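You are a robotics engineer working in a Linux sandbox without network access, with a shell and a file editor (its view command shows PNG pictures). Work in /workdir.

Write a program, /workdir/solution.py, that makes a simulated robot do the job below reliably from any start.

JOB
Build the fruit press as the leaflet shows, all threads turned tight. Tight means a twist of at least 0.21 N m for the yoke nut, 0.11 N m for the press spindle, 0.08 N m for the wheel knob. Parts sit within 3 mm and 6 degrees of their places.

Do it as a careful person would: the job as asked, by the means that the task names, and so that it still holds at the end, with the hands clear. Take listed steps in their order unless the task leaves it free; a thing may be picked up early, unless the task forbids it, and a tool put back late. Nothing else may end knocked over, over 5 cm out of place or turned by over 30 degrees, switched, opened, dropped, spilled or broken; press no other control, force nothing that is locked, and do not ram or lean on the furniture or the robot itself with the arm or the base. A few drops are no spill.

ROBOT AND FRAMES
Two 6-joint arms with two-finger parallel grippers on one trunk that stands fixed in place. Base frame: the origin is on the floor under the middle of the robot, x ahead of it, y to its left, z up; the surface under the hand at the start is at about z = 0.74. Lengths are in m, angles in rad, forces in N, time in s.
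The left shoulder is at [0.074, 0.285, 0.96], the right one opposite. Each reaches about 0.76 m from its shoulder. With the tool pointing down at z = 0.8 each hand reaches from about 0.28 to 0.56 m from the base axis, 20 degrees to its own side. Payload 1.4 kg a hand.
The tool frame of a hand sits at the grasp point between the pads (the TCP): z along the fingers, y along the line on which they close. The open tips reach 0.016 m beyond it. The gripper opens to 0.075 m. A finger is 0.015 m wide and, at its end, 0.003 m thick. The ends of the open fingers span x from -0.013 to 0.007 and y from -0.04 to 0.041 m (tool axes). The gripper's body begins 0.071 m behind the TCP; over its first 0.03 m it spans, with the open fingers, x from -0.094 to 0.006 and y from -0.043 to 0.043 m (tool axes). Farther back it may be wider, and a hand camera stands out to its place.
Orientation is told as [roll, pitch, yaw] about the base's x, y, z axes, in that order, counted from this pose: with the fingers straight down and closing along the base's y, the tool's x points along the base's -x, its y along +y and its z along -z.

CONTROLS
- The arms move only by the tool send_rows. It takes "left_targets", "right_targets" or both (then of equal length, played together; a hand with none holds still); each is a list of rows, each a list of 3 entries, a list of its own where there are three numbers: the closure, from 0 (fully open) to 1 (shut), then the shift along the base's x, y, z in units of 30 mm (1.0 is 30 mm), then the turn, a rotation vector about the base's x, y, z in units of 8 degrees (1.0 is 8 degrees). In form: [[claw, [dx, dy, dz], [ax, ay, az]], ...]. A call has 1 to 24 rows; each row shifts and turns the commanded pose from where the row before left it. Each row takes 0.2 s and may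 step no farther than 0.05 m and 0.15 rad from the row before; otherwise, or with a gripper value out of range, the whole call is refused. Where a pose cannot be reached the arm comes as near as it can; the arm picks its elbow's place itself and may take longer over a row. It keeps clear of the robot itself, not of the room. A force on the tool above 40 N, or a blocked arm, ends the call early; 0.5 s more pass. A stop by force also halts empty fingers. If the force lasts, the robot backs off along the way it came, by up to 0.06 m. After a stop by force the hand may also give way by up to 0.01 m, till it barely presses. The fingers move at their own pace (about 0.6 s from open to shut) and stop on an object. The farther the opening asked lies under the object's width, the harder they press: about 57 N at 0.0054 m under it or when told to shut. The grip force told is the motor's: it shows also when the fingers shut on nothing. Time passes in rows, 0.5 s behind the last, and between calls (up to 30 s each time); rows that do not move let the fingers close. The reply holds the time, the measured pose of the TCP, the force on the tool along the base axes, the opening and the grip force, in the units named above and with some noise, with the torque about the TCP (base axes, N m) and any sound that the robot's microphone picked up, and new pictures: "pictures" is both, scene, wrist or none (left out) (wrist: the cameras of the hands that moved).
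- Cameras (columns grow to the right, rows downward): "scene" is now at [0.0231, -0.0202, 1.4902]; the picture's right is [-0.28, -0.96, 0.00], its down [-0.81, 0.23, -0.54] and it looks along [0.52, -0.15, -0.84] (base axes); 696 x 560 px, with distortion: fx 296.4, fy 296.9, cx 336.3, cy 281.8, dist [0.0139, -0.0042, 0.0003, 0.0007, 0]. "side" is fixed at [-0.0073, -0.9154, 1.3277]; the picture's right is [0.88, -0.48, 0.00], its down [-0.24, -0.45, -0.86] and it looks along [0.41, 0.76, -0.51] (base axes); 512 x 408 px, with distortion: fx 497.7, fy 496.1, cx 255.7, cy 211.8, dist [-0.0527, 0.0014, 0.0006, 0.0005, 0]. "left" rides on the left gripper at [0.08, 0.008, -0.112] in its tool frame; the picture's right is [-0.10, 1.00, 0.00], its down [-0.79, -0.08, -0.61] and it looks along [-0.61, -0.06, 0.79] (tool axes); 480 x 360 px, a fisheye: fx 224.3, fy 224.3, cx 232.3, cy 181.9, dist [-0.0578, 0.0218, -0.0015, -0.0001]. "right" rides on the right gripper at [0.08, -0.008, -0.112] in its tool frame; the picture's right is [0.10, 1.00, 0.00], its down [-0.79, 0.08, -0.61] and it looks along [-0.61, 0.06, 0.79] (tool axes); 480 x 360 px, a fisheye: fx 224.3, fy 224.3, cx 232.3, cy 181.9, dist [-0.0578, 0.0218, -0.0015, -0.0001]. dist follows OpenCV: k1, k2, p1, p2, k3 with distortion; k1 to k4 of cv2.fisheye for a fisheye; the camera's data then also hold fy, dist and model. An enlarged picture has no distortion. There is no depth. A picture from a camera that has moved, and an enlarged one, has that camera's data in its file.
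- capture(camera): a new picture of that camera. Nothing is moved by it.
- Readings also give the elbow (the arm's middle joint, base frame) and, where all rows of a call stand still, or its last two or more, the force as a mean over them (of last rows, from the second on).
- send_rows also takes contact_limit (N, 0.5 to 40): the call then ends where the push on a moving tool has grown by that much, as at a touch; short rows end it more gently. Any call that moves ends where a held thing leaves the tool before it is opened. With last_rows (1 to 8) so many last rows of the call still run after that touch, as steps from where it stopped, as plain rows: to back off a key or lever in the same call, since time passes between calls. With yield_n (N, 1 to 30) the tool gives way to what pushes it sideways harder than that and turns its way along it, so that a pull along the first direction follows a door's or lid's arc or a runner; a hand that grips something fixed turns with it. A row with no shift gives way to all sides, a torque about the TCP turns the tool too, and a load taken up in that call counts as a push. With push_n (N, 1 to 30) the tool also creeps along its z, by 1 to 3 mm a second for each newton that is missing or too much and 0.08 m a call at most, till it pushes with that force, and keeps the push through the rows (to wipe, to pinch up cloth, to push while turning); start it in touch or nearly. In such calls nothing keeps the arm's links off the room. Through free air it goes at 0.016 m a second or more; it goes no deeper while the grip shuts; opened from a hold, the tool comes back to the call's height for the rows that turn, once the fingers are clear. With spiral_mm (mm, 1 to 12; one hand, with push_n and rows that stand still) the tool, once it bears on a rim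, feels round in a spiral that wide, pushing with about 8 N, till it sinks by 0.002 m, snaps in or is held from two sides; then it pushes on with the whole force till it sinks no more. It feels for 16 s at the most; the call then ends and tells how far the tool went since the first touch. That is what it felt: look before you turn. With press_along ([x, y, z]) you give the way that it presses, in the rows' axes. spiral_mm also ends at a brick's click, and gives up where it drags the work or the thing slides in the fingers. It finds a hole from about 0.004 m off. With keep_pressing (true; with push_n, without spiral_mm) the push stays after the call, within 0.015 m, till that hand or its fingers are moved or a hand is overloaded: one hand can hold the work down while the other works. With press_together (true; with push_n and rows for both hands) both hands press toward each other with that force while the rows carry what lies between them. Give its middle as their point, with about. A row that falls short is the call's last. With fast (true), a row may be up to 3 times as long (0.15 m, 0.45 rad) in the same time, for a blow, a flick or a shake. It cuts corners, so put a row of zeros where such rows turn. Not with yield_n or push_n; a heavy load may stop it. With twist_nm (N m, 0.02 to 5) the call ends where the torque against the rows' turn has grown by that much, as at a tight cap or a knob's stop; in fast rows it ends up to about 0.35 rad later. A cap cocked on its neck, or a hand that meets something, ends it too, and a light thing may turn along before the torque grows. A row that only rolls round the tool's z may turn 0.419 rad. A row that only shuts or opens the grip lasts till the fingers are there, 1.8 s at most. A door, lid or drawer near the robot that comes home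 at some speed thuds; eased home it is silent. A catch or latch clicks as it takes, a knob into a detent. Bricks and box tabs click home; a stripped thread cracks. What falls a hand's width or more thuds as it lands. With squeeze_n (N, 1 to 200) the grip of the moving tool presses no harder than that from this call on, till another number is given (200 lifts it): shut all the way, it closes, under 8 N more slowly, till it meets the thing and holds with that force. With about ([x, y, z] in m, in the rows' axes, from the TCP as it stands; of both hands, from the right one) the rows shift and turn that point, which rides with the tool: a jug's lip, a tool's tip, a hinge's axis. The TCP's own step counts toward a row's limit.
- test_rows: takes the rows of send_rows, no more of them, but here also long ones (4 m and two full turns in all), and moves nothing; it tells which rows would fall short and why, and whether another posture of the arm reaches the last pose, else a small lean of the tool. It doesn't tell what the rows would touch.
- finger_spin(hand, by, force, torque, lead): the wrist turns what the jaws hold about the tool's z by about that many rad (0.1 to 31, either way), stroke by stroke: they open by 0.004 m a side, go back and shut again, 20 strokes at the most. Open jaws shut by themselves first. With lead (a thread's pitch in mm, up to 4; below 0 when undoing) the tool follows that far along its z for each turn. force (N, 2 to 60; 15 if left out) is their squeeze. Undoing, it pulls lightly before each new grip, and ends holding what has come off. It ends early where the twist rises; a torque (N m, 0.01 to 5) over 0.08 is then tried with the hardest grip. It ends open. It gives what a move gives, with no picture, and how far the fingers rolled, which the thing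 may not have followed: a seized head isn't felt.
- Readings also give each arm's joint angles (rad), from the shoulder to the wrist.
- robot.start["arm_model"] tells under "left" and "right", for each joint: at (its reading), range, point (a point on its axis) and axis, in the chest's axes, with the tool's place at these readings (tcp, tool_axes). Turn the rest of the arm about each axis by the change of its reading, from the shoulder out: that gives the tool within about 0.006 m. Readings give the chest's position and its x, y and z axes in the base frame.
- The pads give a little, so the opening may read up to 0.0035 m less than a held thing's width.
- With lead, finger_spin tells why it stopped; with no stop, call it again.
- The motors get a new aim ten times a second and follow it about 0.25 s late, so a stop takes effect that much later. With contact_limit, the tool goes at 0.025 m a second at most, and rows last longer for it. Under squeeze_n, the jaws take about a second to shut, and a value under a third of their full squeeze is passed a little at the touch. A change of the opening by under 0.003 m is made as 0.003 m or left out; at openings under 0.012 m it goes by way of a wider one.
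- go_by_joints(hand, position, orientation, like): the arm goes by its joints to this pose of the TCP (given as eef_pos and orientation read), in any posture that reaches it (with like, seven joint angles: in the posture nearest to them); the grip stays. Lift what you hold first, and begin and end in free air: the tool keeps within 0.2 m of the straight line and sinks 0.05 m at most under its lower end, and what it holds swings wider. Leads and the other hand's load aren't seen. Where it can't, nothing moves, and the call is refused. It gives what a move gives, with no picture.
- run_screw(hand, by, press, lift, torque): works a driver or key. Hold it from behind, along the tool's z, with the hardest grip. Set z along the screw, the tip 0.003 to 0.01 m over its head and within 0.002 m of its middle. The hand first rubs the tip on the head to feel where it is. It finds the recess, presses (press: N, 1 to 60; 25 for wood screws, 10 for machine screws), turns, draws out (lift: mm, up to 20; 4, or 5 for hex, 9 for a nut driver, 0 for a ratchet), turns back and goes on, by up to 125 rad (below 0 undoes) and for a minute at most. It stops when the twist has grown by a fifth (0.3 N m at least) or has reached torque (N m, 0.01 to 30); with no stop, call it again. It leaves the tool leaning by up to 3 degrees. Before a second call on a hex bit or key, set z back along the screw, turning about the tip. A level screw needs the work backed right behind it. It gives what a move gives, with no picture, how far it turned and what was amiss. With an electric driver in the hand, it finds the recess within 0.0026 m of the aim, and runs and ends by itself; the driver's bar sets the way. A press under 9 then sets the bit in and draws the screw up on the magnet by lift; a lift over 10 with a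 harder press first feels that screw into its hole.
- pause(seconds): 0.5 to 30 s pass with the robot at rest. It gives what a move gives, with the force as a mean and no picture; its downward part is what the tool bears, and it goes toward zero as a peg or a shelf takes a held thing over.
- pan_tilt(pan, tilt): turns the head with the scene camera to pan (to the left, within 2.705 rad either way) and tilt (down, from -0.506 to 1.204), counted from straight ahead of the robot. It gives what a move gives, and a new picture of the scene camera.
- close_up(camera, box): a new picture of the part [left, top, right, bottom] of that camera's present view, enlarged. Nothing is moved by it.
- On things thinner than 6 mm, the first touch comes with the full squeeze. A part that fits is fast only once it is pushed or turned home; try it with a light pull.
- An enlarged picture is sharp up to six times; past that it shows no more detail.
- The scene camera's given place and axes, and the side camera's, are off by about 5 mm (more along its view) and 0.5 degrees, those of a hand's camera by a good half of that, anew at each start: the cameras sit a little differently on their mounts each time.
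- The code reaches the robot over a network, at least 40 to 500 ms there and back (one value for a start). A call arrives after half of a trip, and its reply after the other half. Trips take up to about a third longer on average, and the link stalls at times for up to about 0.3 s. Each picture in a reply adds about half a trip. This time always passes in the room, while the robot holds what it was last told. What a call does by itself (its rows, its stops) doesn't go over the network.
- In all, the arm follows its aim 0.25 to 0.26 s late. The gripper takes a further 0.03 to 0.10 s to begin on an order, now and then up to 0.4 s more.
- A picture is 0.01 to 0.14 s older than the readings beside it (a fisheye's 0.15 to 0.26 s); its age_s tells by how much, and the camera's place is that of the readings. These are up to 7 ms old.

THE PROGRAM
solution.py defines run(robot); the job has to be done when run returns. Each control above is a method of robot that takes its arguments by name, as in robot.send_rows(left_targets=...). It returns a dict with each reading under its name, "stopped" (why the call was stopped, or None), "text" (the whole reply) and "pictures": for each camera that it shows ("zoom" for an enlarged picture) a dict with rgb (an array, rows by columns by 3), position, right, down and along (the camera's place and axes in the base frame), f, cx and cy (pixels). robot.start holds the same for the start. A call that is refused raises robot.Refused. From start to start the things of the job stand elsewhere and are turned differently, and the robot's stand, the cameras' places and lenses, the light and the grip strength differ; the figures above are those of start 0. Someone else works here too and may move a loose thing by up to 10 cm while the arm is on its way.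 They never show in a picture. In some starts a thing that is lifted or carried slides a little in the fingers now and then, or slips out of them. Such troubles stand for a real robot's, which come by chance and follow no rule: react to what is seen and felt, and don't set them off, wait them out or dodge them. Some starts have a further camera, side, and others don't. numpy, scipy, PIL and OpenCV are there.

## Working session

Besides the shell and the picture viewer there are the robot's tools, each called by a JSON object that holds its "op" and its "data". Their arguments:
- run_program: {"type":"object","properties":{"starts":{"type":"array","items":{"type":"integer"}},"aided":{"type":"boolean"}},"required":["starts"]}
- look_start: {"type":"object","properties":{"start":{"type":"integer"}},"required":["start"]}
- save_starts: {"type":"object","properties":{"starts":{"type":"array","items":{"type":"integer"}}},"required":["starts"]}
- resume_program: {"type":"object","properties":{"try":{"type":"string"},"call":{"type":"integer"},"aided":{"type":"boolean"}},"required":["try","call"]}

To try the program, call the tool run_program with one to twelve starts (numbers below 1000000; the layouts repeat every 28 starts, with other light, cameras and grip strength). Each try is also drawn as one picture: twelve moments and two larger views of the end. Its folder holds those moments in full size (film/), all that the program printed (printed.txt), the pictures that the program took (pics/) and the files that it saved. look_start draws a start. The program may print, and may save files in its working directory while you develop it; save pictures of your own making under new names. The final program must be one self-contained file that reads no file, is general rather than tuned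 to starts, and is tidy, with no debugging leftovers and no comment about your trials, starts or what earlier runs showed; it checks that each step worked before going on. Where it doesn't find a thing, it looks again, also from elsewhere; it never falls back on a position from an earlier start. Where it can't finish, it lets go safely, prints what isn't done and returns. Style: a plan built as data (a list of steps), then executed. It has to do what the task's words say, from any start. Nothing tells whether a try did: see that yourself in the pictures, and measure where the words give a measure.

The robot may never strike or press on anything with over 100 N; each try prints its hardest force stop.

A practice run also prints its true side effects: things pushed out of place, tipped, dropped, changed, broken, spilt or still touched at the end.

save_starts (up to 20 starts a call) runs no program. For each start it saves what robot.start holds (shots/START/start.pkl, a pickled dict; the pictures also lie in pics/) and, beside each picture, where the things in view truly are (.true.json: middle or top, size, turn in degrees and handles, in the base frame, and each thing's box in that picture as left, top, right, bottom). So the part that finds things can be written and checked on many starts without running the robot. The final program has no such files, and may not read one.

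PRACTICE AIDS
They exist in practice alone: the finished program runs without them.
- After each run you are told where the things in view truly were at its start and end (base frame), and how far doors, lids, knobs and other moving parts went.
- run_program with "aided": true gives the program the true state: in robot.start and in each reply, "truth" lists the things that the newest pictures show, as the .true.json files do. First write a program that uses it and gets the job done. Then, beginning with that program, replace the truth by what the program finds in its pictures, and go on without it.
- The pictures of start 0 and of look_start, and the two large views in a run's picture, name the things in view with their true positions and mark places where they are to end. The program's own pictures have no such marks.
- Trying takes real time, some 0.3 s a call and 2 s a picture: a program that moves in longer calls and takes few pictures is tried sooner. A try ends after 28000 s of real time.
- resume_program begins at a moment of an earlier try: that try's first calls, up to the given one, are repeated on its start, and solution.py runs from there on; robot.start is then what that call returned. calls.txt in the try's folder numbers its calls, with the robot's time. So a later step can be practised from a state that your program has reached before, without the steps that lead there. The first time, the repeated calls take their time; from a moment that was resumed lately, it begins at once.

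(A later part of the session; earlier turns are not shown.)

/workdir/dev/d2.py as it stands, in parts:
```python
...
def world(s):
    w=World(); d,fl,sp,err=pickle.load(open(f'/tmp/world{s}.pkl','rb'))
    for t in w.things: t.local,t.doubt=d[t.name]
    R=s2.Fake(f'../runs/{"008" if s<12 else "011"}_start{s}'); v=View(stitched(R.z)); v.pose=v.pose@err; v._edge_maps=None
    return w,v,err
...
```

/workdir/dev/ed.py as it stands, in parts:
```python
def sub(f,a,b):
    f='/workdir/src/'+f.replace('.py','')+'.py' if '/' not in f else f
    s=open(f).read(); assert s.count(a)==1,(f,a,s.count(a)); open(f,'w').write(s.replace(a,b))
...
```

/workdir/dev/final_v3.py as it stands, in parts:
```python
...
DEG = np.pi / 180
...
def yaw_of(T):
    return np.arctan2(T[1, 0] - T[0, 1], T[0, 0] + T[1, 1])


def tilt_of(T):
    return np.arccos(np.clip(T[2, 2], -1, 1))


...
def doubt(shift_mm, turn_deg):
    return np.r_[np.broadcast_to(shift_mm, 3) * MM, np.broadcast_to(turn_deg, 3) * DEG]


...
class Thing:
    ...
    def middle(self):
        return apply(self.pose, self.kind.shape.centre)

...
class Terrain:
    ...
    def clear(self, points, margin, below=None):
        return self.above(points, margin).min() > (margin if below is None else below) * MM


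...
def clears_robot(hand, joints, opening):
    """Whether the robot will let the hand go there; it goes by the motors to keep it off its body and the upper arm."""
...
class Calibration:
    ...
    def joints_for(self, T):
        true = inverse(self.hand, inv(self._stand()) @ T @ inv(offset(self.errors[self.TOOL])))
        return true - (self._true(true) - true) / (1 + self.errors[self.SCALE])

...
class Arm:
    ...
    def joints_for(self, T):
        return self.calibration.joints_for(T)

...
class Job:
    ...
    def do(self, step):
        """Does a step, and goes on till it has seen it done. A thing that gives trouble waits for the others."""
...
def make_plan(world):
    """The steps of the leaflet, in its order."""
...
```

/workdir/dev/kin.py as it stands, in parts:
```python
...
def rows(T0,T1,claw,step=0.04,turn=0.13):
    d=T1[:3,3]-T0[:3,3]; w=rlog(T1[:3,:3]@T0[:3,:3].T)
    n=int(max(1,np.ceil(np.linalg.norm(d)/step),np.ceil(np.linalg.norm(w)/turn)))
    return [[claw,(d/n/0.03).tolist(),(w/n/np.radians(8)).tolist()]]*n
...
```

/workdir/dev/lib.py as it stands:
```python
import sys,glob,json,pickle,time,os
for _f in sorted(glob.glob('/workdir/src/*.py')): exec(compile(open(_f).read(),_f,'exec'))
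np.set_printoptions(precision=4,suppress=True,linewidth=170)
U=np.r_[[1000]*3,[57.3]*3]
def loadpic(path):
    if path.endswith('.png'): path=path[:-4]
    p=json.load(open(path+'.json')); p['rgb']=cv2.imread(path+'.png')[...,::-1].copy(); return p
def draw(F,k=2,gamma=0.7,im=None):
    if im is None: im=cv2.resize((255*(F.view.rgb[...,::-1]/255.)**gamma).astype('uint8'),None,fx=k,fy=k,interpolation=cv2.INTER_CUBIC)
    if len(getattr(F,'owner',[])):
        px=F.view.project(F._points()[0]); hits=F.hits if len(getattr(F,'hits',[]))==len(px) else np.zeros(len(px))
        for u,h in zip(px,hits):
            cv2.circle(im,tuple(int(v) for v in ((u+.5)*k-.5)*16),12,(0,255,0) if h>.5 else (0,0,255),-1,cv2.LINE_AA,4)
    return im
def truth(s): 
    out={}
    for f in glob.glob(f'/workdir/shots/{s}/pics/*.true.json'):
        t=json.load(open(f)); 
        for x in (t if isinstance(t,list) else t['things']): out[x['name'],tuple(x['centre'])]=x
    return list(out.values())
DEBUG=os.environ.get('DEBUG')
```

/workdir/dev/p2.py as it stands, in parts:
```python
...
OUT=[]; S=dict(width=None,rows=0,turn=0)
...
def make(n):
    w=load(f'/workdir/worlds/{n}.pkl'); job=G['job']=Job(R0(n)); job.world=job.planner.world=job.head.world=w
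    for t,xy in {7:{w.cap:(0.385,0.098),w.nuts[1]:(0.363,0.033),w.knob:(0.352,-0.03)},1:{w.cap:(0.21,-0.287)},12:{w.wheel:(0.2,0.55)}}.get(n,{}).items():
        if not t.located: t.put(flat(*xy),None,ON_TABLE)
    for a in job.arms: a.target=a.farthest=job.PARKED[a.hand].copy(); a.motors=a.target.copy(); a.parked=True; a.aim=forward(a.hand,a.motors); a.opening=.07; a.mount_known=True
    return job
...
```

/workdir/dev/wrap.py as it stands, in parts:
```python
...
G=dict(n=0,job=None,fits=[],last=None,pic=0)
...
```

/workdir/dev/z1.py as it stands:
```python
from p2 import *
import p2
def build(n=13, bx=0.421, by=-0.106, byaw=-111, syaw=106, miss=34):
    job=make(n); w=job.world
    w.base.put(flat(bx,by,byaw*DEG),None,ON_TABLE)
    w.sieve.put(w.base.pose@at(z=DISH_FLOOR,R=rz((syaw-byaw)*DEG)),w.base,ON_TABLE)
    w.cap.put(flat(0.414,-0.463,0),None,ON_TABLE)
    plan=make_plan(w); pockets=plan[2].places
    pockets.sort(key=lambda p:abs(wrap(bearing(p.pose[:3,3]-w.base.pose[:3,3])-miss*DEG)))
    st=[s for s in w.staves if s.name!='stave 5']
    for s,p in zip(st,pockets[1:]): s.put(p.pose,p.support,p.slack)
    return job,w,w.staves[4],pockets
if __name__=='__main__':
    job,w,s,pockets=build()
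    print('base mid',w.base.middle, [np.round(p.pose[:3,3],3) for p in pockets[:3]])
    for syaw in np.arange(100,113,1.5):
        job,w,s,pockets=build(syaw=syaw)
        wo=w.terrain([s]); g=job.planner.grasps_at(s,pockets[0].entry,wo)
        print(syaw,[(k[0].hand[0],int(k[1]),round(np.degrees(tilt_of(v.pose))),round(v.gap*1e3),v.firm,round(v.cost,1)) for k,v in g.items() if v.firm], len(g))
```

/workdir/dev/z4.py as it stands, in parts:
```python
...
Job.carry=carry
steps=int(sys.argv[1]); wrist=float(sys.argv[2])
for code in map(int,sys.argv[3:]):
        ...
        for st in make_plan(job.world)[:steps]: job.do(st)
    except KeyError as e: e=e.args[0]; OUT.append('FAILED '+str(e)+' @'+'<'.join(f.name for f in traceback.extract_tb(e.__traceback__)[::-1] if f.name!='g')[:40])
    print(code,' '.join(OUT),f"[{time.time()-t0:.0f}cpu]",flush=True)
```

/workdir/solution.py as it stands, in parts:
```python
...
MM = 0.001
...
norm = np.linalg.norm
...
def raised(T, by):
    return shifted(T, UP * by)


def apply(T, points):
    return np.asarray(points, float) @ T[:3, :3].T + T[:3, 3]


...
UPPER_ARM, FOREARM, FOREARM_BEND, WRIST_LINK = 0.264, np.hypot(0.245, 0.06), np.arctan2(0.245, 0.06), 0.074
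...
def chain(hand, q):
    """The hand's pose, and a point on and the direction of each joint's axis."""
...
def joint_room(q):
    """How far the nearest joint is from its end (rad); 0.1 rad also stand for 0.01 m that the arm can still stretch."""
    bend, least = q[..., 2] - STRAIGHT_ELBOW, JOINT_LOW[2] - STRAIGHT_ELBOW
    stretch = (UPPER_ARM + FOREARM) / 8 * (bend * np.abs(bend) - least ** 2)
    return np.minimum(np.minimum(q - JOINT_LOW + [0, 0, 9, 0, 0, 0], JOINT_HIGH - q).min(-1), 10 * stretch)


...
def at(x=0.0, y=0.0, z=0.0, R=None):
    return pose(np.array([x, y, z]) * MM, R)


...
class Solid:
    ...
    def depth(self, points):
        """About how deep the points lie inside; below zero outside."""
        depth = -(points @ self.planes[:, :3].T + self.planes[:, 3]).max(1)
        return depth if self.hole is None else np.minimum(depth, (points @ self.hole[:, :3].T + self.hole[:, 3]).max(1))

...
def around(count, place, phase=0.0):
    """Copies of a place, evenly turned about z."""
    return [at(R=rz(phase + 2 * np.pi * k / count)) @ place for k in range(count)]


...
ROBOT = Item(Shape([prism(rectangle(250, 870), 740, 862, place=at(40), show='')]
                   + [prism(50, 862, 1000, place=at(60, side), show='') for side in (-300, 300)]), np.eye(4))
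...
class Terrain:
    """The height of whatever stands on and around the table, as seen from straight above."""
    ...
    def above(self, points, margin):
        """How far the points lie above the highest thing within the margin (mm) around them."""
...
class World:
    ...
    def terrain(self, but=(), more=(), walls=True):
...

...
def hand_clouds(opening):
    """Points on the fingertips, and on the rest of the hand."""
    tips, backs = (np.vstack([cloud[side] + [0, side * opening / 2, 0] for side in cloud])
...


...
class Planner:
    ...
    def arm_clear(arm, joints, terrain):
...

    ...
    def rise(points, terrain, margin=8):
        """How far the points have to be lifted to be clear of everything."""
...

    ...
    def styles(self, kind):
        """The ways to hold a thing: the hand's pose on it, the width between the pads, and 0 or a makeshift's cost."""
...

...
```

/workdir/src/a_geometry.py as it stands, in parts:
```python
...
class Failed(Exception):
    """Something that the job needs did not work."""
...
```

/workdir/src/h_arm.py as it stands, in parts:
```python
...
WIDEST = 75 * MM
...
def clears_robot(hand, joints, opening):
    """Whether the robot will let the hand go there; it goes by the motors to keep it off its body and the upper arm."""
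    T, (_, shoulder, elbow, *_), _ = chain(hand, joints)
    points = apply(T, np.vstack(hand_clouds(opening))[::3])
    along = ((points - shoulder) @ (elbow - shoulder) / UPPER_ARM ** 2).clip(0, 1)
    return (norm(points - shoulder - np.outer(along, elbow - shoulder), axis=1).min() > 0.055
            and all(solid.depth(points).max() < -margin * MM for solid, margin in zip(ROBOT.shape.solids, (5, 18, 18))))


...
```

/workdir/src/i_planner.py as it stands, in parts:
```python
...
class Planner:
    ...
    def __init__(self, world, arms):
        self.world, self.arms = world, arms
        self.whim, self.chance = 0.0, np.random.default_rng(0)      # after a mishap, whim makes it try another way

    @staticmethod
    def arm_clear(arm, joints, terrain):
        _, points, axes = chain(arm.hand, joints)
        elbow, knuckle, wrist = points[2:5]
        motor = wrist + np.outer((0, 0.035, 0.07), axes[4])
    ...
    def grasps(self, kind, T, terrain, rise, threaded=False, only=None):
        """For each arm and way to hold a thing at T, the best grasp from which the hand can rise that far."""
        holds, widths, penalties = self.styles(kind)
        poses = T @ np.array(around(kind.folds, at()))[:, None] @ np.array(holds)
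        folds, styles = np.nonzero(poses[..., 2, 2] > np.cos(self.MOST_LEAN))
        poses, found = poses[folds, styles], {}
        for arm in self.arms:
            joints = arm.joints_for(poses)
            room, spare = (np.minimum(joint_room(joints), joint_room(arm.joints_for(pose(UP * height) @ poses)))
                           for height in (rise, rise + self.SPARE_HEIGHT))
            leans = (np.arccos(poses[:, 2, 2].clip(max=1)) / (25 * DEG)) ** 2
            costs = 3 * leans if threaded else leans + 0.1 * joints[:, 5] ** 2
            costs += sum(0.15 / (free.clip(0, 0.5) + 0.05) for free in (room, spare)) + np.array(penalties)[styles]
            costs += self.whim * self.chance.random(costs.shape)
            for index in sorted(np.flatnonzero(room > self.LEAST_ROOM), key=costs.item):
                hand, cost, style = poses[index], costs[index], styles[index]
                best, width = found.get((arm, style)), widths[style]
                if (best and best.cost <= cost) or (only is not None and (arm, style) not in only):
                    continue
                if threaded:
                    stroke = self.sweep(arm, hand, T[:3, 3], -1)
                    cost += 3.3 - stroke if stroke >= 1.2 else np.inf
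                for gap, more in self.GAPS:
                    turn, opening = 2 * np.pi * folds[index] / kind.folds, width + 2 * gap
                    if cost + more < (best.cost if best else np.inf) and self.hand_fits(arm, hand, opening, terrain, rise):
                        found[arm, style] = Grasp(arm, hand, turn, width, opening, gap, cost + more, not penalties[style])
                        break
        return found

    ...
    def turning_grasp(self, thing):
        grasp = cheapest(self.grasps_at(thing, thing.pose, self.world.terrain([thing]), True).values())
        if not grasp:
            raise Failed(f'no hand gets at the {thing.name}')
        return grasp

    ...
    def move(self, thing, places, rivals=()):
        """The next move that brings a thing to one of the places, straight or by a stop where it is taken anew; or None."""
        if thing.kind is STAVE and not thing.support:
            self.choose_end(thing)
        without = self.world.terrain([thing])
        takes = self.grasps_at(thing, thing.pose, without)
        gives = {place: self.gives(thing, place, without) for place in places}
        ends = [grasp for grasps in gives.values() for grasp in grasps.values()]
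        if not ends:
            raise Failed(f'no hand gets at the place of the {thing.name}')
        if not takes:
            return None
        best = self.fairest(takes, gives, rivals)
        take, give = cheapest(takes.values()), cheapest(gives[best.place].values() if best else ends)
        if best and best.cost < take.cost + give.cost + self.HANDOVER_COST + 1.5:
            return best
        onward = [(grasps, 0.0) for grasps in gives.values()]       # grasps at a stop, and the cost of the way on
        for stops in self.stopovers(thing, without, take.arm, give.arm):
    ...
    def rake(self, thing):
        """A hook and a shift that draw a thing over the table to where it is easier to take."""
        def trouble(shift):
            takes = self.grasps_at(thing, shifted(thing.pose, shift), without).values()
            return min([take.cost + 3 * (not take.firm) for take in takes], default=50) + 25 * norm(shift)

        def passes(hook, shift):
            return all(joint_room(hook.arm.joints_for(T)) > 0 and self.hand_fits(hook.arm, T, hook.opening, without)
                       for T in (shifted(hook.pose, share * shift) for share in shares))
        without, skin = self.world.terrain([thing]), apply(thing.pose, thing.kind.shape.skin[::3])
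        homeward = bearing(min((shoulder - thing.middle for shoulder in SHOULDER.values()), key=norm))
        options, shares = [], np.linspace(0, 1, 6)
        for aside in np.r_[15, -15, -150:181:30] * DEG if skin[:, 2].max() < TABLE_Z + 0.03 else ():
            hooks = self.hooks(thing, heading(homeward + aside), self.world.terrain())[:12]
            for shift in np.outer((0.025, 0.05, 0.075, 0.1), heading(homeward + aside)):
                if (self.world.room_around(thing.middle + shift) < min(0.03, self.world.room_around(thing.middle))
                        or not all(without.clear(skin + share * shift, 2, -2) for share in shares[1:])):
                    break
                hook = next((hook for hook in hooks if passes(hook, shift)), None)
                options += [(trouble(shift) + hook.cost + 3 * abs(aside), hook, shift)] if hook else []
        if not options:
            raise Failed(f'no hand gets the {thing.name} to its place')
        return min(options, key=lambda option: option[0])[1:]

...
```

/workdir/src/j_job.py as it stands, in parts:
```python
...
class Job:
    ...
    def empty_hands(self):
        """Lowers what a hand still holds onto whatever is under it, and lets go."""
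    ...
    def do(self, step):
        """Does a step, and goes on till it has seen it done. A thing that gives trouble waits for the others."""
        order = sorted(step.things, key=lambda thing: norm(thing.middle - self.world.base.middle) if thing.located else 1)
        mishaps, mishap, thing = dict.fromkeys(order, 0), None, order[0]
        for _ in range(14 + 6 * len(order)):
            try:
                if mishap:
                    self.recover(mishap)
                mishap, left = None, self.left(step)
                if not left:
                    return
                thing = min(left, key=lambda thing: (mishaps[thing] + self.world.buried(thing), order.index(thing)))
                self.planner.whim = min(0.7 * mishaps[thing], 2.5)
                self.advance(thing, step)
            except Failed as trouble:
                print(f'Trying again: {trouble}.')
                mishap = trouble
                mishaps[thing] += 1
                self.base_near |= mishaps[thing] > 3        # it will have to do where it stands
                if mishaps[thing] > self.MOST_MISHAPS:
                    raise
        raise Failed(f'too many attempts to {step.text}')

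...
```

```bash
cd /workdir/dev && export OMP_NUM_THREADS=1 OPENBLAS_NUM_THREADS=1 && sed -i "2s|.*|for _f in ([os.environ['SOL']] if 'SOL' in os.environ else sorted(glob.glob('/workdir/src/*.py'))): exec(compile(open(_f).read(),_f,'exec'))|" lib.py && (SOL=/workdir/dev/final_v3.py python3 z4.py 3 -6 202 212 209 210 > /tmp/za.txt 2>&1 & cat > z5.py <<'EOF'
from p2 import *
def setup(code,wrist):
    n=code%100; rng=np.random.default_rng(code); job=make(n)
    for a in job.arms:
        c=a.calibration; c.errors[c.OFFSET]=rng.normal(size=6)*np.array([1,1,1.2,1.2,2,2])*DEG; c.errors[3]+=wrist*DEG
        c.errors[c.STAND]=rng.normal(size=6)*doubt((4,4,1),(0.1,0.1,0.3))
    return job
if __name__=='__main__':
  for code,steps in ((202,3),(212,3),(214,7)):
    job=setup(code,-6); OUT.clear(); print(code,np.degrees(job.arms[1].calibration.errors[:6]).round(1))
    try:
        for st in make_plan(job.world)[:steps]: job.do(st)
    except KeyError as e:
        print(' '.join(OUT))
        for t in job.world.staves+[job.world.yoke]: print(' ',t.name,t.support and t.support.name,t.middle.round(3),round(np.degrees(yaw_of(t.pose))))
        G['last']=dict(time=0,left_eef_pos=[0],right_eef_pos=[0]); G['nm']=0
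        tb=e.args[0].__traceback__
        while tb:
            if tb.tb_frame.f_code.co_name=='go': T=tb.tb_frame.f_locals['T']; a=tb.tb_frame.f_locals['arm']; print('go to',T[:3,3].round(3),np.degrees(tilt_of(T)).round(),a.joints_for(T).round(2),'from',a.target.round(2), 'clears',clears_robot(a.hand,a.joints_for(T),0.03))
            tb=tb.tb_next
EOF
python3 z5.py > /tmp/zb.txt 2>&1; wait); cat /tmp/za.txt /tmp/zb.txt | cut -c1-400
```

```text
Trying again: no hand gets the stave 3 to its place.
202 pull30r pull30r sieve:r0 r0@34 r0@-74 r0@178 r20m>@-153 r0@-2 r10G6@-110 FAILED no hand gets the stave 3 to its place @rake<advance<do [40cpu]
Trying again: the right arm finds no clear way.
212 cap:l0> cap:l0> nut:l0> pull170l sieve:l0 r10@-66 r10@-66 FAILED the right arm finds no clear way @go<travel<close_in<reach_for<carry<carry [34cpu]
209 sieve:r0 sieve:r0 r0@18 r10@-162 r0@162 r30g6@-18 r10@-90 r30m>@-163 r10G6@54 r10G6@-126 r10@-54 r30@90 r20@126 [68cpu]
210 knob:r0> knob:r0> pull90r sieve:l20 sieve:l20 r30@77 r10@-67 r20@-31 r10G6@41 r0G6@-139 r0@149 r0@-175 r20g6@113 r10@-103 r0m>@-164 r0@5/0.04 [67cpu]
202 [ 0.3 -0.9  0.6 -4.2 -1.1  0.4]
Trying again: no hand gets the stave 3 to its place.
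pull30r pull30r sieve:r0 r0 r0 r0G6 r20m> r0G6 r10
  stave 1 rack [ 0.143 -0.527  0.786] -19
  stave 2 rack [ 0.161 -0.475  0.786] -19
  stave 3 rack [ 0.18  -0.423  0.786] -19
  stave 4 sieve [ 0.425 -0.129  0.803] -91
  stave 5 sieve [ 0.376 -0.193  0.803] 17
  stave 6 rack [ 0.196 -0.546  0.786] -19
  stave 7 rack [ 0.214 -0.494  0.786] -19
  stave 8 sieve [ 0.453 -0.22   0.803] 125
  stave 9 sieve [ 0.423 -0.229  0.803] 89
  stave 10 sieve [ 0.472 -0.164  0.803] -163
  yoke None [ 0.312 -0.463  0.752] 83
212 [ 2.9 -0.6  1.3 -6.9  0.3  1.5]
Trying again: the right arm finds no clear way.
cap:l0> cap:l0> nut:l0> pull170l sieve:l0 r10 r10
  stave 1 rack [ 0.571 -0.315  0.786] 36
  stave 2 rack [ 0.539 -0.27   0.786] 36
  stave 3 rack [ 0.507 -0.225  0.786] 36
  stave 4 rack [ 0.475 -0.181  0.786] 36
  stave 5 rack [ 0.443 -0.136  0.786] 36
  stave 6 rack [ 0.617 -0.282  0.786] 36
  stave 7 rack [ 0.585 -0.237  0.786] 36
  stave 8 rack [ 0.553 -0.192  0.786] 36
  stave 9 rack [ 0.521 -0.148  0.786] 36
  stave 10 rack [ 0.489 -0.103  0.786] 36
  yoke None [ 0.573 -0.143  0.752] 127
go to [ 0.487 -0.101  0.856] 10.0 [ 0.34  0.85  1.08  1.28 -0.18 -1.37] from [ 1.14 -0.48  2.18  1.31 -0.26 -0.83] clears True
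214 [ 0.5  0.6 -0.6 -4.3  4.8  1.6]
Trying again: the right arm finds no clear way.
pull50r pull50r sieve:r20 r0 r0 r10 r0G6 r0 r10 r10G6 r10 r20 r30 hoop:r30 block:r10 cap:r0
  stave 1 sieve [ 0.414 -0.13   0.803] 107
  stave 2 sieve [ 0.443 -0.226  0.803] 107
  stave 3 sieve [ 0.479 -0.179  0.803] -1
  stave 4 sieve [ 0.412 -0.225  0.803] 71
  stave 5 sieve [ 0.379 -0.177  0.803] 179
  stave 6 sieve [ 0.389 -0.148  0.803] 143
  stave 7 sieve [ 0.445 -0.131  0.803] 71
  stave 8 sieve [ 0.388 -0.207  0.803] -145
  stave 9 sieve [ 0.469 -0.208  0.803] 143
  stave 10 sieve [ 0.47  -0.149  0.803] 35
  yoke None [ 0.367 -0.468  0.752] 85
go to [ 0.246 -0.299  0.788] 0.0 [-0.    0.17  2.51  0.54 -0.08 -0.04] from [ 0.31  0.44  1.41  1.19 -0.07  0.05] clears True
```

```bash
cd /workdir/dev && export OMP_NUM_THREADS=1 OPENBLAS_NUM_THREADS=1 && sed -i 's/^steps=int(sys.argv\[1\])/Job.recover=lambda j,m:(OUT.append("!"),j.empty_hands())\nsteps=int(sys.argv[1])/; s/except KeyError as e: e=e.args\[0\];/except Failed as e:/' z4.py && (python3 z4.py 3 -6 202 212 > /tmp/za.txt 2>&1 & python3 z4.py 7 -6 214 201 > /tmp/zb.txt 2>&1; wait); cat /tmp/za.txt /tmp/zb.txt | cut -c1-400; grep -n "^ROBOT" -B2 -A6 ../solution.py
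```

```text
Trying again: no hand gets the stave 3 to its place.
Trying again: no hand gets the stave 3 to its place.
Trying again: no hand gets the stave 3 to its place.
Trying again: no hand gets the stave 3 to its place.
Trying again: no hand gets the stave 3 to its place.
Trying again: no hand gets the stave 3 to its place.
Trying again: no hand gets the stave 3 to its place.
202 pull30r pull30r sieve:r0 r0@-2 r0@178 r0G6@-110 r20m>@-153 r0G6@70 r10@-74 ! r10@34 r10@-38 r30@106 r20@142 ! ! ! ! ! FAILED no hand gets the stave 3 to its place @rake<advance<do<<module> [75cpu]
Trying again: the right arm finds no clear way.
212 cap:l0> cap:l0> nut:l0> pull170l sieve:l0 r10@42 r10@42 ! l30@99 r10@-174 r10G6@78 r20@-66 r20@42 r30@114 r20@150 r40@-30 r30@-138 r10G6@-102 [97cpu]
Trying again: the right arm finds no clear way.
Trying again: the right arm finds no clear way.
214 pull50r pull50r sieve:r20 r0@17 r0@161 r10@-55 r0G6@-127 r0@-163 r10@-19 r10G6@53 r10@-91 r20@125 r30@89 hoop:r30 block:r10 cap:r0 ! cap:r0 ! cap:r0 yoke:r0m> yoke:r10 [80cpu]
Trying again: no hand gets the thrust cap to its place.
Trying again: no hand gets the thrust cap to its place.
Trying again: no hand gets the thrust cap to its place.
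Trying again: no hand gets the thrust cap to its place.
Trying again: no hand gets the thrust cap to its place.
Trying again: no hand gets the thrust cap to its place.
Trying again: no hand gets the thrust cap to its place.
201 pull20r pull20r sieve:r0 r0@-5 r20g6@-149/0.09 r10G6@67 r50mg6>@-141 r10@-77 r0@175 r10G6@-113 r10@-41 r10@31 r20@139 r30@103 hoop:l50 hoop:l50 block:r20 ! ! ! ! ! ! FAILED no hand gets the thrust cap to its place @rake<advance<do<<module> [121cpu]
924-LEAST_DOUBT = doubt(0.25, 0.15)
925-ON_TABLE, FALLEN = doubt((2.5, 2.5, 0), (0, 0, 2)), doubt(4, 5)
926:ROBOT = Item(Shape([prism(rectangle(250, 870), 740, 862, place=at(40), show='')]
927-                   + [prism(50, 862, 1000, place=at(60, side), show='') for side in (-300, 300)]), np.eye(4))
928-MAST = Shape([prism(100, 862, 1450)])
929-
930-
931-@dataclass(eq=False)
932-class Thing:
```

```bash
cd /workdir/dev && export OMP_NUM_THREADS=1 OPENBLAS_NUM_THREADS=1 && cat > z6.py <<'EOF'
from z5 import *
def margins(hand,joints,opening):
    T,(_,shoulder,elbow,*_),_=chain(hand,joints); points=apply(T,np.vstack(hand_clouds(opening))[::3])
    along=((points-shoulder)@(elbow-shoulder)/UPPER_ARM**2).clip(0,1)
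    return np.array([norm(points-shoulder-np.outer(along,elbow-shoulder),axis=1).min()-0.055]+[-solid.depth(points).max()-m*MM for solid,m in zip(ROBOT.shape.solids,(5,18,18))])
def report(job,t,without):
    w=job.world; P=job.planner; kind=t.kind; T=t.pose; arm=job.arms[1]
    wo=w.terrain(without); terr=Terrain(wo.heights,[(kind.shape,T)]); rise=P.rise(apply(T,kind.shape.skin),wo); print(t.name,t.middle.round(3),'rise',rise)
    holds,widths,pen=P.styles(kind); poses=T@np.array(around(kind.folds,at()))[:,None]@np.array(holds); rows=[]
    for f,s in zip(*np.nonzero(poses[...,2,2]>np.cos(P.MOST_LEAN))):
        H=poses[f,s]; q=arm.joints_for(H); q1=arm.joints_for(raised(H,rise)); room=min(joint_room(q),joint_room(q1))
        if room<-0.05: continue
        o=widths[s]+7*MM; tips,rest=hand_clouds(o)
        ter=min(terr.above(apply(H,tips),2).min()-.0005,terr.above(apply(H,rest),4).min()-.002)
        m=np.minimum(margins('right',q,o),margins('right',q1,o))
        rows.append((min(ter,m.min(),(room-.03)/10),f"pen{pen[s]:.2f} tilt{np.degrees(tilt_of(H)):.0f} room{room:.2f} ter{ter*1e3:.0f} robot{(m*1e3).round()} armclear{P.arm_clear(arm,q,terr)} q{q.round(2)}"))
    for r in sorted(rows,reverse=True)[:14:2]: print('  ',r[1])
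job=setup(202,-6); w=job.world
for k in (0,1,2,3): report(job,w.staves[k],w.staves[k:])
job=setup(201,-6); w=job.world; print(np.degrees(job.arms[1].calibration.errors[:6]).round(1),job.arms[1].calibration.errors[24:27]); report(job,w.cap,[w.cap]+w.staves)
EOF
python3 z6.py 2>&1 | cut -c1-200; grep -n -i "out of reach" -B1 -A3 ../solution.py | head -20
```

```text
stave 1 [ 0.143 -0.527  0.786] rise 0.023499999999999993
   pen1.45 tilt40 room0.14 ter45 robot[ 71.  62. 150. 735.] armclearTrue q[-0.89  0.82  1.69  1.33 -0.33  0.44]
   pen1.30 tilt40 room0.15 ter3 robot[ 71.  61. 148. 733.] armclearTrue q[-0.9   0.81  1.7   1.32 -0.33  0.44]
   pen1.75 tilt30 room0.40 ter3 robot[ 60.   8.  58. 593.] armclearTrue q[-1.02 -0.14  2.65  0.35 -0.38 -0.82]
   pen1.30 tilt30 room0.49 ter3 robot[ 91.   8.  88. 677.] armclearTrue q[-1.43 -0.05  2.57  0.44  0.48  1.02]
   pen1.45 tilt30 room0.29 ter3 robot[ 82.  58. 144. 733.] armclearTrue q[-0.93  0.66  1.83  1.17 -0.26  0.52]
   pen0.00 tilt0 room0.67 ter2 robot[ 76.  61.  87. 659.] armclearTrue q[-1.33  0.23  2.22  0.76  0.02 -0.59]
   pen1.75 tilt20 room0.36 ter2 robot[ 81.  78. 133. 717.] armclearTrue q[-1.44  0.57  1.87  1.09  0.18 -0.45]
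stave 2 [ 0.161 -0.475  0.786] rise 0.023499999999999993
   pen1.45 tilt40 room0.17 ter45 robot[ 54.  11. 112. 688.] armclearTrue q[-0.75  0.75  1.82  1.29 -0.24  0.32]
   pen1.45 tilt30 room0.31 ter3 robot[ 58.   9. 104. 684.] armclearTrue q[-0.78  0.59  1.96  1.14 -0.2   0.38]
   pen0.00 tilt0 room0.65 ter2 robot[ 62.  11.  65. 612.] armclearTrue q[-1.2   0.08  2.4   0.73  0.02 -0.72]
   pen1.45 tilt20 room0.45 ter2 robot[ 58.   8.  84. 671.] armclearTrue q[-0.82  0.43  2.1   1.   -0.14  0.45]
   pen1.15 tilt50 room0.05 ter2 robot[ 47.  10. 110. 687.] armclearTrue q[-0.74  0.9   1.72  1.43 -0.29  0.26]
   pen0.00 tilt10 room0.59 ter1 robot[ 64.  12.  74. 634.] armclearTrue q[-1.27  0.23  2.28  0.85  0.12 -0.63]
   pen0.00 tilt10 room0.54 ter1 robot[ 59.   3.  60. 591.] armclearTrue q[-1.1  -0.05  2.51  0.63 -0.11 -0.81]
stave 3 [ 0.18  -0.423  0.786] rise 0.122
   pen1.45 tilt30 room-0.05 ter3 robot[ 22.  -7.  75. 637.] armclearTrue q[-0.61  0.54  2.05  1.13 -0.12  0.23]
   pen1.30 tilt30 room-0.04 ter3 robot[ 22.  -8.  73. 636.] armclearTrue q[-0.61  0.54  2.06  1.13 -0.12  0.23]
   pen1.45 tilt10 room0.16 ter1 robot[ 20.  -9.  27. 610.] armclearTrue q[-0.67  0.2   2.33  0.85 -0.04  0.32]
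   pen1.75 tilt50 room0.18 ter-10 robot[ 33.  -9.  37. 479.] armclearTrue q[ 0.22  0.48  2.57  0.73 -0.69  0.79]
   pen1.30 tilt0 room0.26 ter0 robot[  4. -10.   7. 601.] armclearTrue q[-0.72  0.02  2.48  0.72  0.02  0.37]
   pen1.15 tilt20 room0.06 ter0 robot[ 22. -12.  43. 619.] armclearTrue q[-0.64  0.35  2.22  0.98 -0.08  0.28]
   pen1.75 tilt50 room0.06 ter-3 robot[ 33. -12.  34. 489.] armclearTrue q[-0.08  0.    2.68  0.84 -0.82 -1.97]
stave 4 [ 0.198 -0.371  0.786] rise 0.023499999999999993
   pen1.45 tilt40 room0.20 ter43 robot[ 30.  11.  74. 596.] armclearFalse q[-0.42  0.69  1.95  1.27 -0.03  0.06]
   pen1.75 tilt40 room0.57 ter42 robot[ 48.   7.  44. 451.] armclearTrue q[ 0.38  0.39  2.48  0.85 -0.49  0.71]
   pen1.30 tilt50 room0.07 ter24 robot[ 31.  11.  74. 596.] armclearFalse q[-0.42  0.85  1.83  1.4  -0.04  0.04]
   pen1.30 tilt40 room0.20 ter3 robot[ 29.   8.  72. 594.] armclearFalse q[-0.42  0.69  1.97  1.26 -0.03  0.06]
   pen1.45 tilt30 room0.32 ter3 robot[ 24.   9.  62. 590.] armclearTrue q[-0.43  0.52  2.09  1.12 -0.03  0.07]
   pen1.60 tilt50 room0.51 ter2 robot[ 37.   5.  46. 443.] armclearTrue q[ 0.42  0.57  2.41  0.92 -0.57  0.59]
   pen1.15 tilt50 room0.08 ter2 robot[ 30.   7.  70. 594.] armclearFalse q[-0.42  0.84  1.86  1.39 -0.04  0.04]
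[-0.5 -0.1 -0.7 -5.9  4.1 -3.4] [-0.0062 -0.0027  0.0011]
thrust cap [ 0.196 -0.281  0.748] rise 0.008
   pen0.00 tilt30 room0.62 ter3 robot[ 30.  -2.  38. 494.] armclearTrue q[ 0.09  0.67  2.22  0.89 -0.03 -0.01]
   pen1.15 tilt30 room0.70 ter-4 robot[ 41.  -3.  47. 407.] armclearTrue q[ 0.58  0.64  2.35  0.75 -0.3   0.48]
   pen0.00 tilt30 room0.62 ter2 robot[ 29.  -4.  38. 485.] armclearTrue q[ 0.21  0.67  2.22  0.89 -0.1   0.11]
   pen1.15 tilt30 room0.70 ter-2 robot[ 36.  -5.  42. 433.] armclearTrue q[ 0.46  0.67  2.28  0.81 -0.24  0.36]
   pen0.00 tilt20 room0.67 ter3 robot[ 11.  -5.   9. 492.] armclearTrue q[ 0.1   0.5   2.38  0.72 -0.04 -0.02]
   pen0.00 tilt30 room0.63 ter0 robot[ 29.  -5.  38. 460.] armclearTrue q[ 0.33  0.66  2.24  0.87 -0.17  0.23]
   pen1.15 tilt30 room0.64 ter-5 robot[ 31.  -4.  38. 485.] armclearTrue q[ 0.21  0.7   2.22  0.87 -0.1   0.11]
1544-            reply = self.take(self.robot.send_rows(**{f'{self.hand}_targets': rows[first:first + 24]}, **options))
1545:            if reply['stopped'] or 'out of reach' in reply['text']:
1546-                goal = self.calibration.pose_at(self.target)
1547-                self.resume(1.0, 0.0 if reply['stopped'] else lead)
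1548-                self.unladen_aim = self.aim
```

```bash
cd /workdir/dev && export OMP_NUM_THREADS=1 OPENBLAS_NUM_THREADS=1 && grep -n "clears_robot" ../src/*.py | cut -c1-170; grep -n "^class Failed" -A12 ../src/*.py | cut -c1-150; grep -n "class FellShort" -A3 ../src/*.py | cut -c1-150; cat ed.py
```

```text
../src/h_arm.py:34:def clears_robot(hand, joints, opening):
../src/i_planner.py:94:                and all(clears_robot(arm.hand, arm.joints_for(raised(T, height)), opening) for height in {0.0, rise}))
../src/i_planner.py:105:        return heights[np.argmin([joint_room(joints) >= 0.02 and clears_robot(arm.hand, joints, opening)
../src/i_planner.py:370:                    and self.arm_clear(arm, joints, terrain) and clears_robot(arm.hand, joints, WIDEST)):
../src/i_planner.py:389:            free = np.cumprod([clears_robot(arm.hand, joints, opening) for joints in line]) & (joint_room(line) > 0.08)
../src/i_planner.py:402:                           and (margin < 5 or clears_robot(arm.hand, joints, opening)) for joints in fine):
../src/a_geometry.py:30:class Failed(Exception):
../src/a_geometry.py-31-    """Something that the job needs did not work."""
../src/a_geometry.py-32-
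../src/a_geometry.py-33-
../src/a_geometry.py-34-# ---------------------------------------------------------------- poses
../src/a_geometry.py-35-
../src/a_geometry.py-36-def rx(a):
../src/a_geometry.py-37-    c, s = np.cos(a), np.sin(a)
../src/a_geometry.py-38-    return np.array([[1, 0, 0], [0, c, -s], [0, s, c]])
../src/a_geometry.py-39-
../src/a_geometry.py-40-
../src/a_geometry.py-41-def ry(a):
../src/a_geometry.py-42-    c, s = np.cos(a), np.sin(a)
../src/h_arm.py:100:class FellShort(Blocked):
../src/h_arm.py-101-    """The arm could not follow the way that it was told."""
../src/h_arm.py-102-
../src/h_arm.py-103-
def sub(f,a,b):
    f='/workdir/src/'+f.replace('.py','')+'.py' if '/' not in f else f
    s=open(f).read(); assert s.count(a)==1,(f,a,s.count(a)); open(f,'w').write(s.replace(a,b))
def between(f,a,b,new):
    f='/workdir/src/'+f.replace('.py','')+'.py' if '/' not in f else f
    s=open(f).read(); assert s.count(a)==1,(f,a,s.count(a)); i=s.index(a); j=s.index(b,i+1) if b else len(s); open(f,'w').write(s[:i]+new+s[j:])
```

```bash
cd /workdir/dev && export OMP_NUM_THREADS=1 OPENBLAS_NUM_THREADS=1 && cat > e_.py <<'EOF'
from ed import *
sub('h_arm', 'def clears_robot(hand, joints, opening):', 'def clears_robot(hand, joints, opening, leeway=0.0):')
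sub('h_arm', 'and all(solid.depth(points).max() < -margin * MM for solid, margin in zip(ROBOT.shape.solids, (5, 18, 18))))',
    'and all(solid.depth(points).max() < leeway - margin * MM for solid, margin in zip(ROBOT.shape.solids, (5, 18, 18))))')
sub('i_planner', '''@dataclass
class Thread:''', '''class NoGrasp(Failed):
    """No hand gets at a thing or at its place."""


@dataclass
class Thread:''')
sub('i_planner', '''after a mishap, whim makes it try another way
''', '''after a mishap, whim makes it try another way
        self.daring = 0.0           # from 0 to 1: how far it goes to the arm's limits, where it has found no grasp

    def clears_robot(self, arm, joints, opening):
        return clears_robot(arm.hand, joints, opening, self.daring * 10 * MM)
''')
sub('i_planner', 'and all(clears_robot(arm.hand, arm.joints_for(raised(T, height)), opening)', 'and all(self.clears_robot(arm, arm.joints_for(raised(T, height)), opening)')
sub('i_planner', '>= 0.02 and clears_robot(arm.hand, joints, opening)', '>= 0.02 and self.clears_robot(arm, joints, opening)')
sub('i_planner', 'and clears_robot(arm.hand, joints, WIDEST)', 'and self.clears_robot(arm, joints, WIDEST)')
sub('i_planner', 'np.cumprod([clears_robot(arm.hand, joints, opening)', 'np.cumprod([self.clears_robot(arm, joints, opening)')
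sub('i_planner', 'or clears_robot(arm.hand, joints, opening))', 'or self.clears_robot(arm, joints, opening))')
sub('i_planner', 'np.flatnonzero(room > self.LEAST_ROOM)', 'np.flatnonzero(room > self.LEAST_ROOM * (1 - 1.5 * self.daring))')
sub('i_planner', "raise Failed(f'no hand gets at the {thing.name}')", "raise NoGrasp(f'no hand gets at the {thing.name}')")
sub('i_planner', "raise Failed(f'no hand gets at the place", "raise NoGrasp(f'no hand gets at the place")
sub('i_planner', "raise Failed(f'no hand gets the {thing.name} to", "raise NoGrasp(f'no hand gets the {thing.name} to")
sub('j_job', '''        mishaps, mishap, thing = dict.fromkeys(order, 0), None, order[0]
''', '''        mishaps, dead_ends, mishap, thing = dict.fromkeys(order, 0), dict.fromkeys(order, 0), None, order[0]
''')
sub('j_job', '''                self.planner.whim = min(0.7 * mishaps[thing], 2.5)
''', '''                self.planner.whim, self.planner.daring = min(0.7 * mishaps[thing], 2.5), min(dead_ends[thing] / 2, 1)
''')
sub('j_job', '''                mishaps[thing] += 1
''', '''                mishaps[thing] += 1
                dead_ends[thing] += isinstance(trouble, NoGrasp)
''')
EOF
python3 e_.py && cat ../src/*.py | awk 'length>128' ; cat > z7.py <<'EOF'
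from z1 import *
Job.recover=lambda j,m:(OUT.append("!"),j.empty_hands())
for off in (-6,-7.5,-9):
    job,w,s,pockets=build(); job.arms[1].calibration.errors[3]=off*DEG; OUT.clear()
    try: job.do(make_plan(w)[2])
    except Failed as e: OUT.append('FAILED '+str(e))
    print(off,' '.join(OUT),flush=True)
EOF
(python3 z4.py 6 -6 202 201 > /tmp/za.txt 2>&1 & python3 z7.py > /tmp/zb.txt 2>&1; python3 z4.py 11 5 313 302 >> /tmp/zb.txt 2>&1; wait); cat /tmp/za.txt /tmp/zb.txt | cut -c1-400
```

```text
Trying again: no hand gets the stave 3 to its place.
202 pull30r pull30r sieve:r0 r0@-2 r0@178 r0G6@-110 r20m>@-153 r0G6@70 r10@-74 ! r10@34 r10@-38 r30@106 r20@142 r20m>@-142 r30@-146 hoop:l30 hoop:l30 block:r10 cap:r0 [89cpu]
Trying again: no hand gets the thrust cap to its place.
201 pull20r pull20r sieve:r0 r0@-5 r20g6@-149/0.09 r10G6@67 r50mg6>@-141 r10@-77 r0@175 r10G6@-113 r10@-41 r10@31 r20@139 r30@103 hoop:l50 hoop:l50 block:r20 ! cap:r30g4 [83cpu]
Trying again: no hand gets at the place of the stave 5.
-6 ! r20 r20
Trying again: no hand gets at the place of the stave 5.
Trying again: no hand gets at the place of the stave 5.
-7.5 ! ! r20 r20
Trying again: no hand gets at the place of the stave 5.
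Trying again: no hand gets at the place of the stave 5.
Trying again: no hand gets at the place of the stave 5.
Trying again: no hand gets at the place of the stave 5.
Trying again: no hand gets at the place of the stave 5.
Trying again: no hand gets at the place of the stave 5.
Trying again: no hand gets at the place of the stave 5.
-9 ! ! ! ! ! ! FAILED no hand gets at the place of the stave 5
313 cap:r0> cap:r0> nut:l0> nut:l0> knob:r0> pull170r sieve:l20 r30@80 r0@8 r0@-100 r0@152 r10@-28 r0@-172 r0G6@-136 r10@-64 r10G6@44 r20@116 hoop:l50 block:r40 cap:r0 yoke:r10 nut:r20s3.2 SLIDE second nut l64 (-99 11 0) nut:l40s2.2 spind:r20s3.2 wheel:l40 knob:r10s3.0 [114cpu]
302 pull30r pull30r sieve:r0 r0@34 r0@-38 r0G6@-110 r30@106 r0@178 r0m>@-145 r0@-2 r10@-74 r10G6@70 r30@-146 r20@142 hoop:l30 hoop:l30 block:r0 cap:r0 yoke:r0g6 nut:r0s3.2 nut:l0> nut:r0s3.2 spind:r0s3.2 wheel:l0> wheel:r10 knob:r0s3.2 [104cpu]
```

```bash
cd /workdir/dev && export OMP_NUM_THREADS=1 OPENBLAS_NUM_THREADS=1 && (python3 z4.py 11 4 400 401 403 404 405 406 407 408 409 > /tmp/za.txt 2>&1 &  python3 z4.py 11 4 410 411 412 414 415 416 417 418 419 > /tmp/zb.txt 2>&1; wait)
```

```text
Still running in the background as job /tmp/bash_jobs.1000/c9fce3f0a863 (pid 3938).
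```

```bash
cat /tmp/za.txt /tmp/zb.txt | cut -c1-420
```

```text
400 cap:r0> cap:r0> knob:r0> pull120r sieve:l0 sieve:l0 r0@16 r20@124 r0@-56 r0G6@-128 r0@160 r0@-164 r10@-92 r0@-20 r30@88 r10G6@52 hoop:l50 block:r0 cap:r0 yoke:r0 nut:r0s3.2 nut:l0> nut:r20s3.1 spind:r20s2.3 wheel:l40 knob:r0s3.2 [95cpu]
401 pull20r pull20r sieve:r0 r0@31 r0@-41 r0G6@-113 r0m>@-141 r0@175 r0@-5 r10@-77 r10G6@67 r20@139 r30@103 r30@-149 hoop:l50 hoop:l50 block:r10 cap:r10 yoke:r0 nut:r0s3.2 nut:r0s3.2 spind:r10s2.7 wheel:l10> wheel:r10 knob:r0s3.2 [89cpu]
403 cap:r0> cap:r0> nut:r0> nut:r20g6> pull160r sieve:l10 sieve:l10 r20@-34 r0G6@38 r0@-106 r0@146 r0@2 r0@-178 r0G6@-142 r10@-70 r20@110 r30@74 SLIDE hoop l40 (-99 14 0) hoop:l30 block:r20 cap:r0 yoke:r0g4 nut:r10s3.1 nut:r0s3.2 spind:r10s3.2 wheel:l30 knob:r0s3.2 [96cpu]
404 nut:r0> nut:r0> nut:r0> knob:r0> pull170r sieve:l0 sieve:l0 r20@127 r30@91 r0@19 r0@-53 r0G6@-125 r10@-89 r0@-17 r0@163 r0@-161 r10G6@55 hoop:l50 block:r20 cap:r20 yoke:r10 nut:r0s3.2 nut:r10s3.0 spind:r10s2.4 wheel:l20 knob:r0s3.2 [93cpu]
405 sieve:r0 sieve:r0 r0@24 r0@-48 r0G6@-120 r0@168 r10@-156 r0@-84 r0@-12 r10G6@60 r20@132 r30@96 hoop:r0 block:r10 cap:r0 yoke:r0 nut:r0s3.2 nut:r0s3.2 spind:r0s3.2 wheel:l20> wheel:l20> wheel:r10 knob:r10> knob:r0s3.2 [93cpu]
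406 knob:r0> knob:r0> pull70r sieve:r0 r0@27 r0@-45 r0G6@-117 r0@171 r0@-9 r10@-153 r10@-81 r10G6@63 r20@135 r30@99 hoop:l40 hoop:l40 block:r10 cap:r20g6 yoke:r0m> yoke:r0 nut:r0s3.2 nut:l20> nut:r0s3.2 spind:r0s3.2 wheel:l0> wheel:r10 knob:r0s3.2 [117cpu]
407 knob:r0> knob:r0> pull110r sieve:l0 sieve:l0 r10@16 r10@-56 r0G6@-128 r0@160 r10@-92 r10@-20 r20G6@52 r0@-164 r30@88 r20@124 hoop:l50 block:r30 cap:r0 yoke:r10 nut:l20g4s1.8 nut:r0s3.2 spind:r20s2.1 wheel:l40 knob:r10s2.1 [90cpu]
408 sieve:r0 sieve:r0 r0@18 r0@-54 r0G6@-126 r0@162 r0@-162 r0@-18 r10@-90 r10G6@54 r20@126 r30@90 hoop:l40 hoop:l40 block:r10 cap:r0 yoke:r20g4 nut:r0s3.2 nut:l0> nut:r10s3.2 spind:r10s2.4 wheel:l20> wheel:r10 knob:r0s3.2 [74cpu]
409 sieve:r0 sieve:r0 r0@18 r0@-54 r0G6@-126 r0@162 r0@-162 r10g6@-18 r10G6@54 r10@-90 r30@90 r20@126 hoop:r40 block:r10 cap:r0 yoke:r0 nut:r0s3.2 nut:l0> nut:l0> nut:r10s3.2 spind:r10s2.4 wheel:l0> wheel:r10 knob:r0s3.2 [82cpu]
410 knob:r0> knob:r0> pull90r sieve:l0 sieve:l0 r10@5 r0@-103 r0@149 r0G6@-139 r10@-67 r0@-175 r10G6@41 r20@113 r20@-31 r0m>@-145 r30@77 hoop:l30 block:r10 cap:r0 yoke:r10 nut:r0s3.2 nut:r10s3.1 spind:r10s2.2 wheel:l30 knob:r0s3.2 [98cpu]
411 cap:r0> cap:r0> nut:l20> nut:l20> knob:r0> pull210r sieve:l30 r0@32 r0@-40 r0G6@-112 r20@-148 r0@176 r0@-4 r10@-76 r10G6@68 r20@140 r30@104 SLIDE hoop l40 (-94 33 0) hoop:l30 block:r30 cap:r0 yoke:r0 nut:r0s3.2 nut:r10s3.2 spind:r0s3.2 wheel:l50 knob:r0s3.2 [98cpu]
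Trying again: the left arm finds no clear way.
Trying again: the left arm finds no clear way.
Trying again: the left arm finds no clear way.
Trying again: the left arm finds no clear way.
Trying again: the left arm finds no clear way.
Trying again: the left arm finds no clear way.
Trying again: the left arm finds no clear way.
412 cap:l0> cap:l0> nut:l0> pull170l sieve:l0 r10@6 r10@6 r10@-66 r10G6@78 r0@-174 r10G6@-102 r20@42 r20@-30 r30@114 r20@150 r30@-138 hoop:l0 block:l50 cap:l0 yoke:r20m> yoke:r10 nut:r20s3.2 nut:l0s3.2 spind:r60s2.2 wheel:l20 ! wheel:l20 ! wheel:l20 ! wheel:l20 ! wheel:l20 ! wheel:l20 ! wheel:l20 FAILED the left arm finds no clear way @go<travel<close_in<reach_for<carry<carry [121cpu]
414 pull50r pull50r sieve:r20 r0@17 r0@-55 r0G6@-127 r0@161 r0@-19 r0@-163 r10G6@53 r10@-91 r20@125 r30@89 hoop:r30 block:r10 cap:r0 yoke:r0m> yoke:r10 nut:r0s3.2 nut:r10s3.0 spind:r10s2.4 wheel:l10> wheel:l10> wheel:r10 knob:r0s3.2 [77cpu]
415 cap:r0> cap:r0> nut:r0> pull90r sieve:l0 sieve:l0 r30@78 r0@6 r0@-66 r10@-138 r0@150 r0@-174 r0@-102 r10G6@42 r20@-30 r20@114 hoop:l10 block:r0 cap:r0 yoke:r10 nut:r0s3.2 nut:l20s1.6 spind:r10s3.2 wheel:l30 knob:r0s3.2 [98cpu]
416 cap:r0> cap:r0> nut:r0> pull180r sieve:l20 sieve:l20 r20@123 r0@15 r0@-57 r0G6@-129 r0@159 r0@-165 r0@-21 r10G6@51 r10@-93 r30@87 SLIDE hoop l44 (-74 13 0) hoop:l40 block:r30 cap:r0 yoke:r10 nut:r10s3.2 nut:r0s3.2 spind:r10s2.4 wheel:l40 knob:r20s2.7 [109cpu]
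417 knob:r0> knob:r0> pull80r sieve:r10 r0@13 r0@-59 r0G6@-131 r0@157 r0@-23 r0@-167 r10G6@49 r10@-95 r20@121 r30@85 hoop:l30 hoop:l30 block:r10 cap:r0 yoke:r10 nut:r0s3.2 nut:r10s3.0 spind:r10s2.3 wheel:l0> wheel:r10 knob:r0s3.2 [86cpu]
418 nut:r0> nut:r0> pull70r sieve:r10 r0@21 r0@-51 r0G6@-123 r0@165 r0@-15 r10@-159 r10@-87 r10G6@57 r20@129 r30@93 hoop:l30 hoop:l30 block:r20 cap:r0 yoke:r0 nut:r0s3.2 nut:r0s3.2 spind:r0s3.2 wheel:l10> wheel:r10 knob:r0s3.2 [88cpu]
419 pull70r pull70r sieve:r0 r0@25 r0@-47 r0G6@-119 r0@169 r0@-11 r10@-155 r10G6@61 r10@-83 r20@133 r30@97 hoop:l50 hoop:l50 block:r10 cap:r0 yoke:r0 nut:r0s3.2 nut:r0s3.2 spind:r20s2.5 wheel:l10> wheel:r10 knob:r0s3.2 [82cpu]
```

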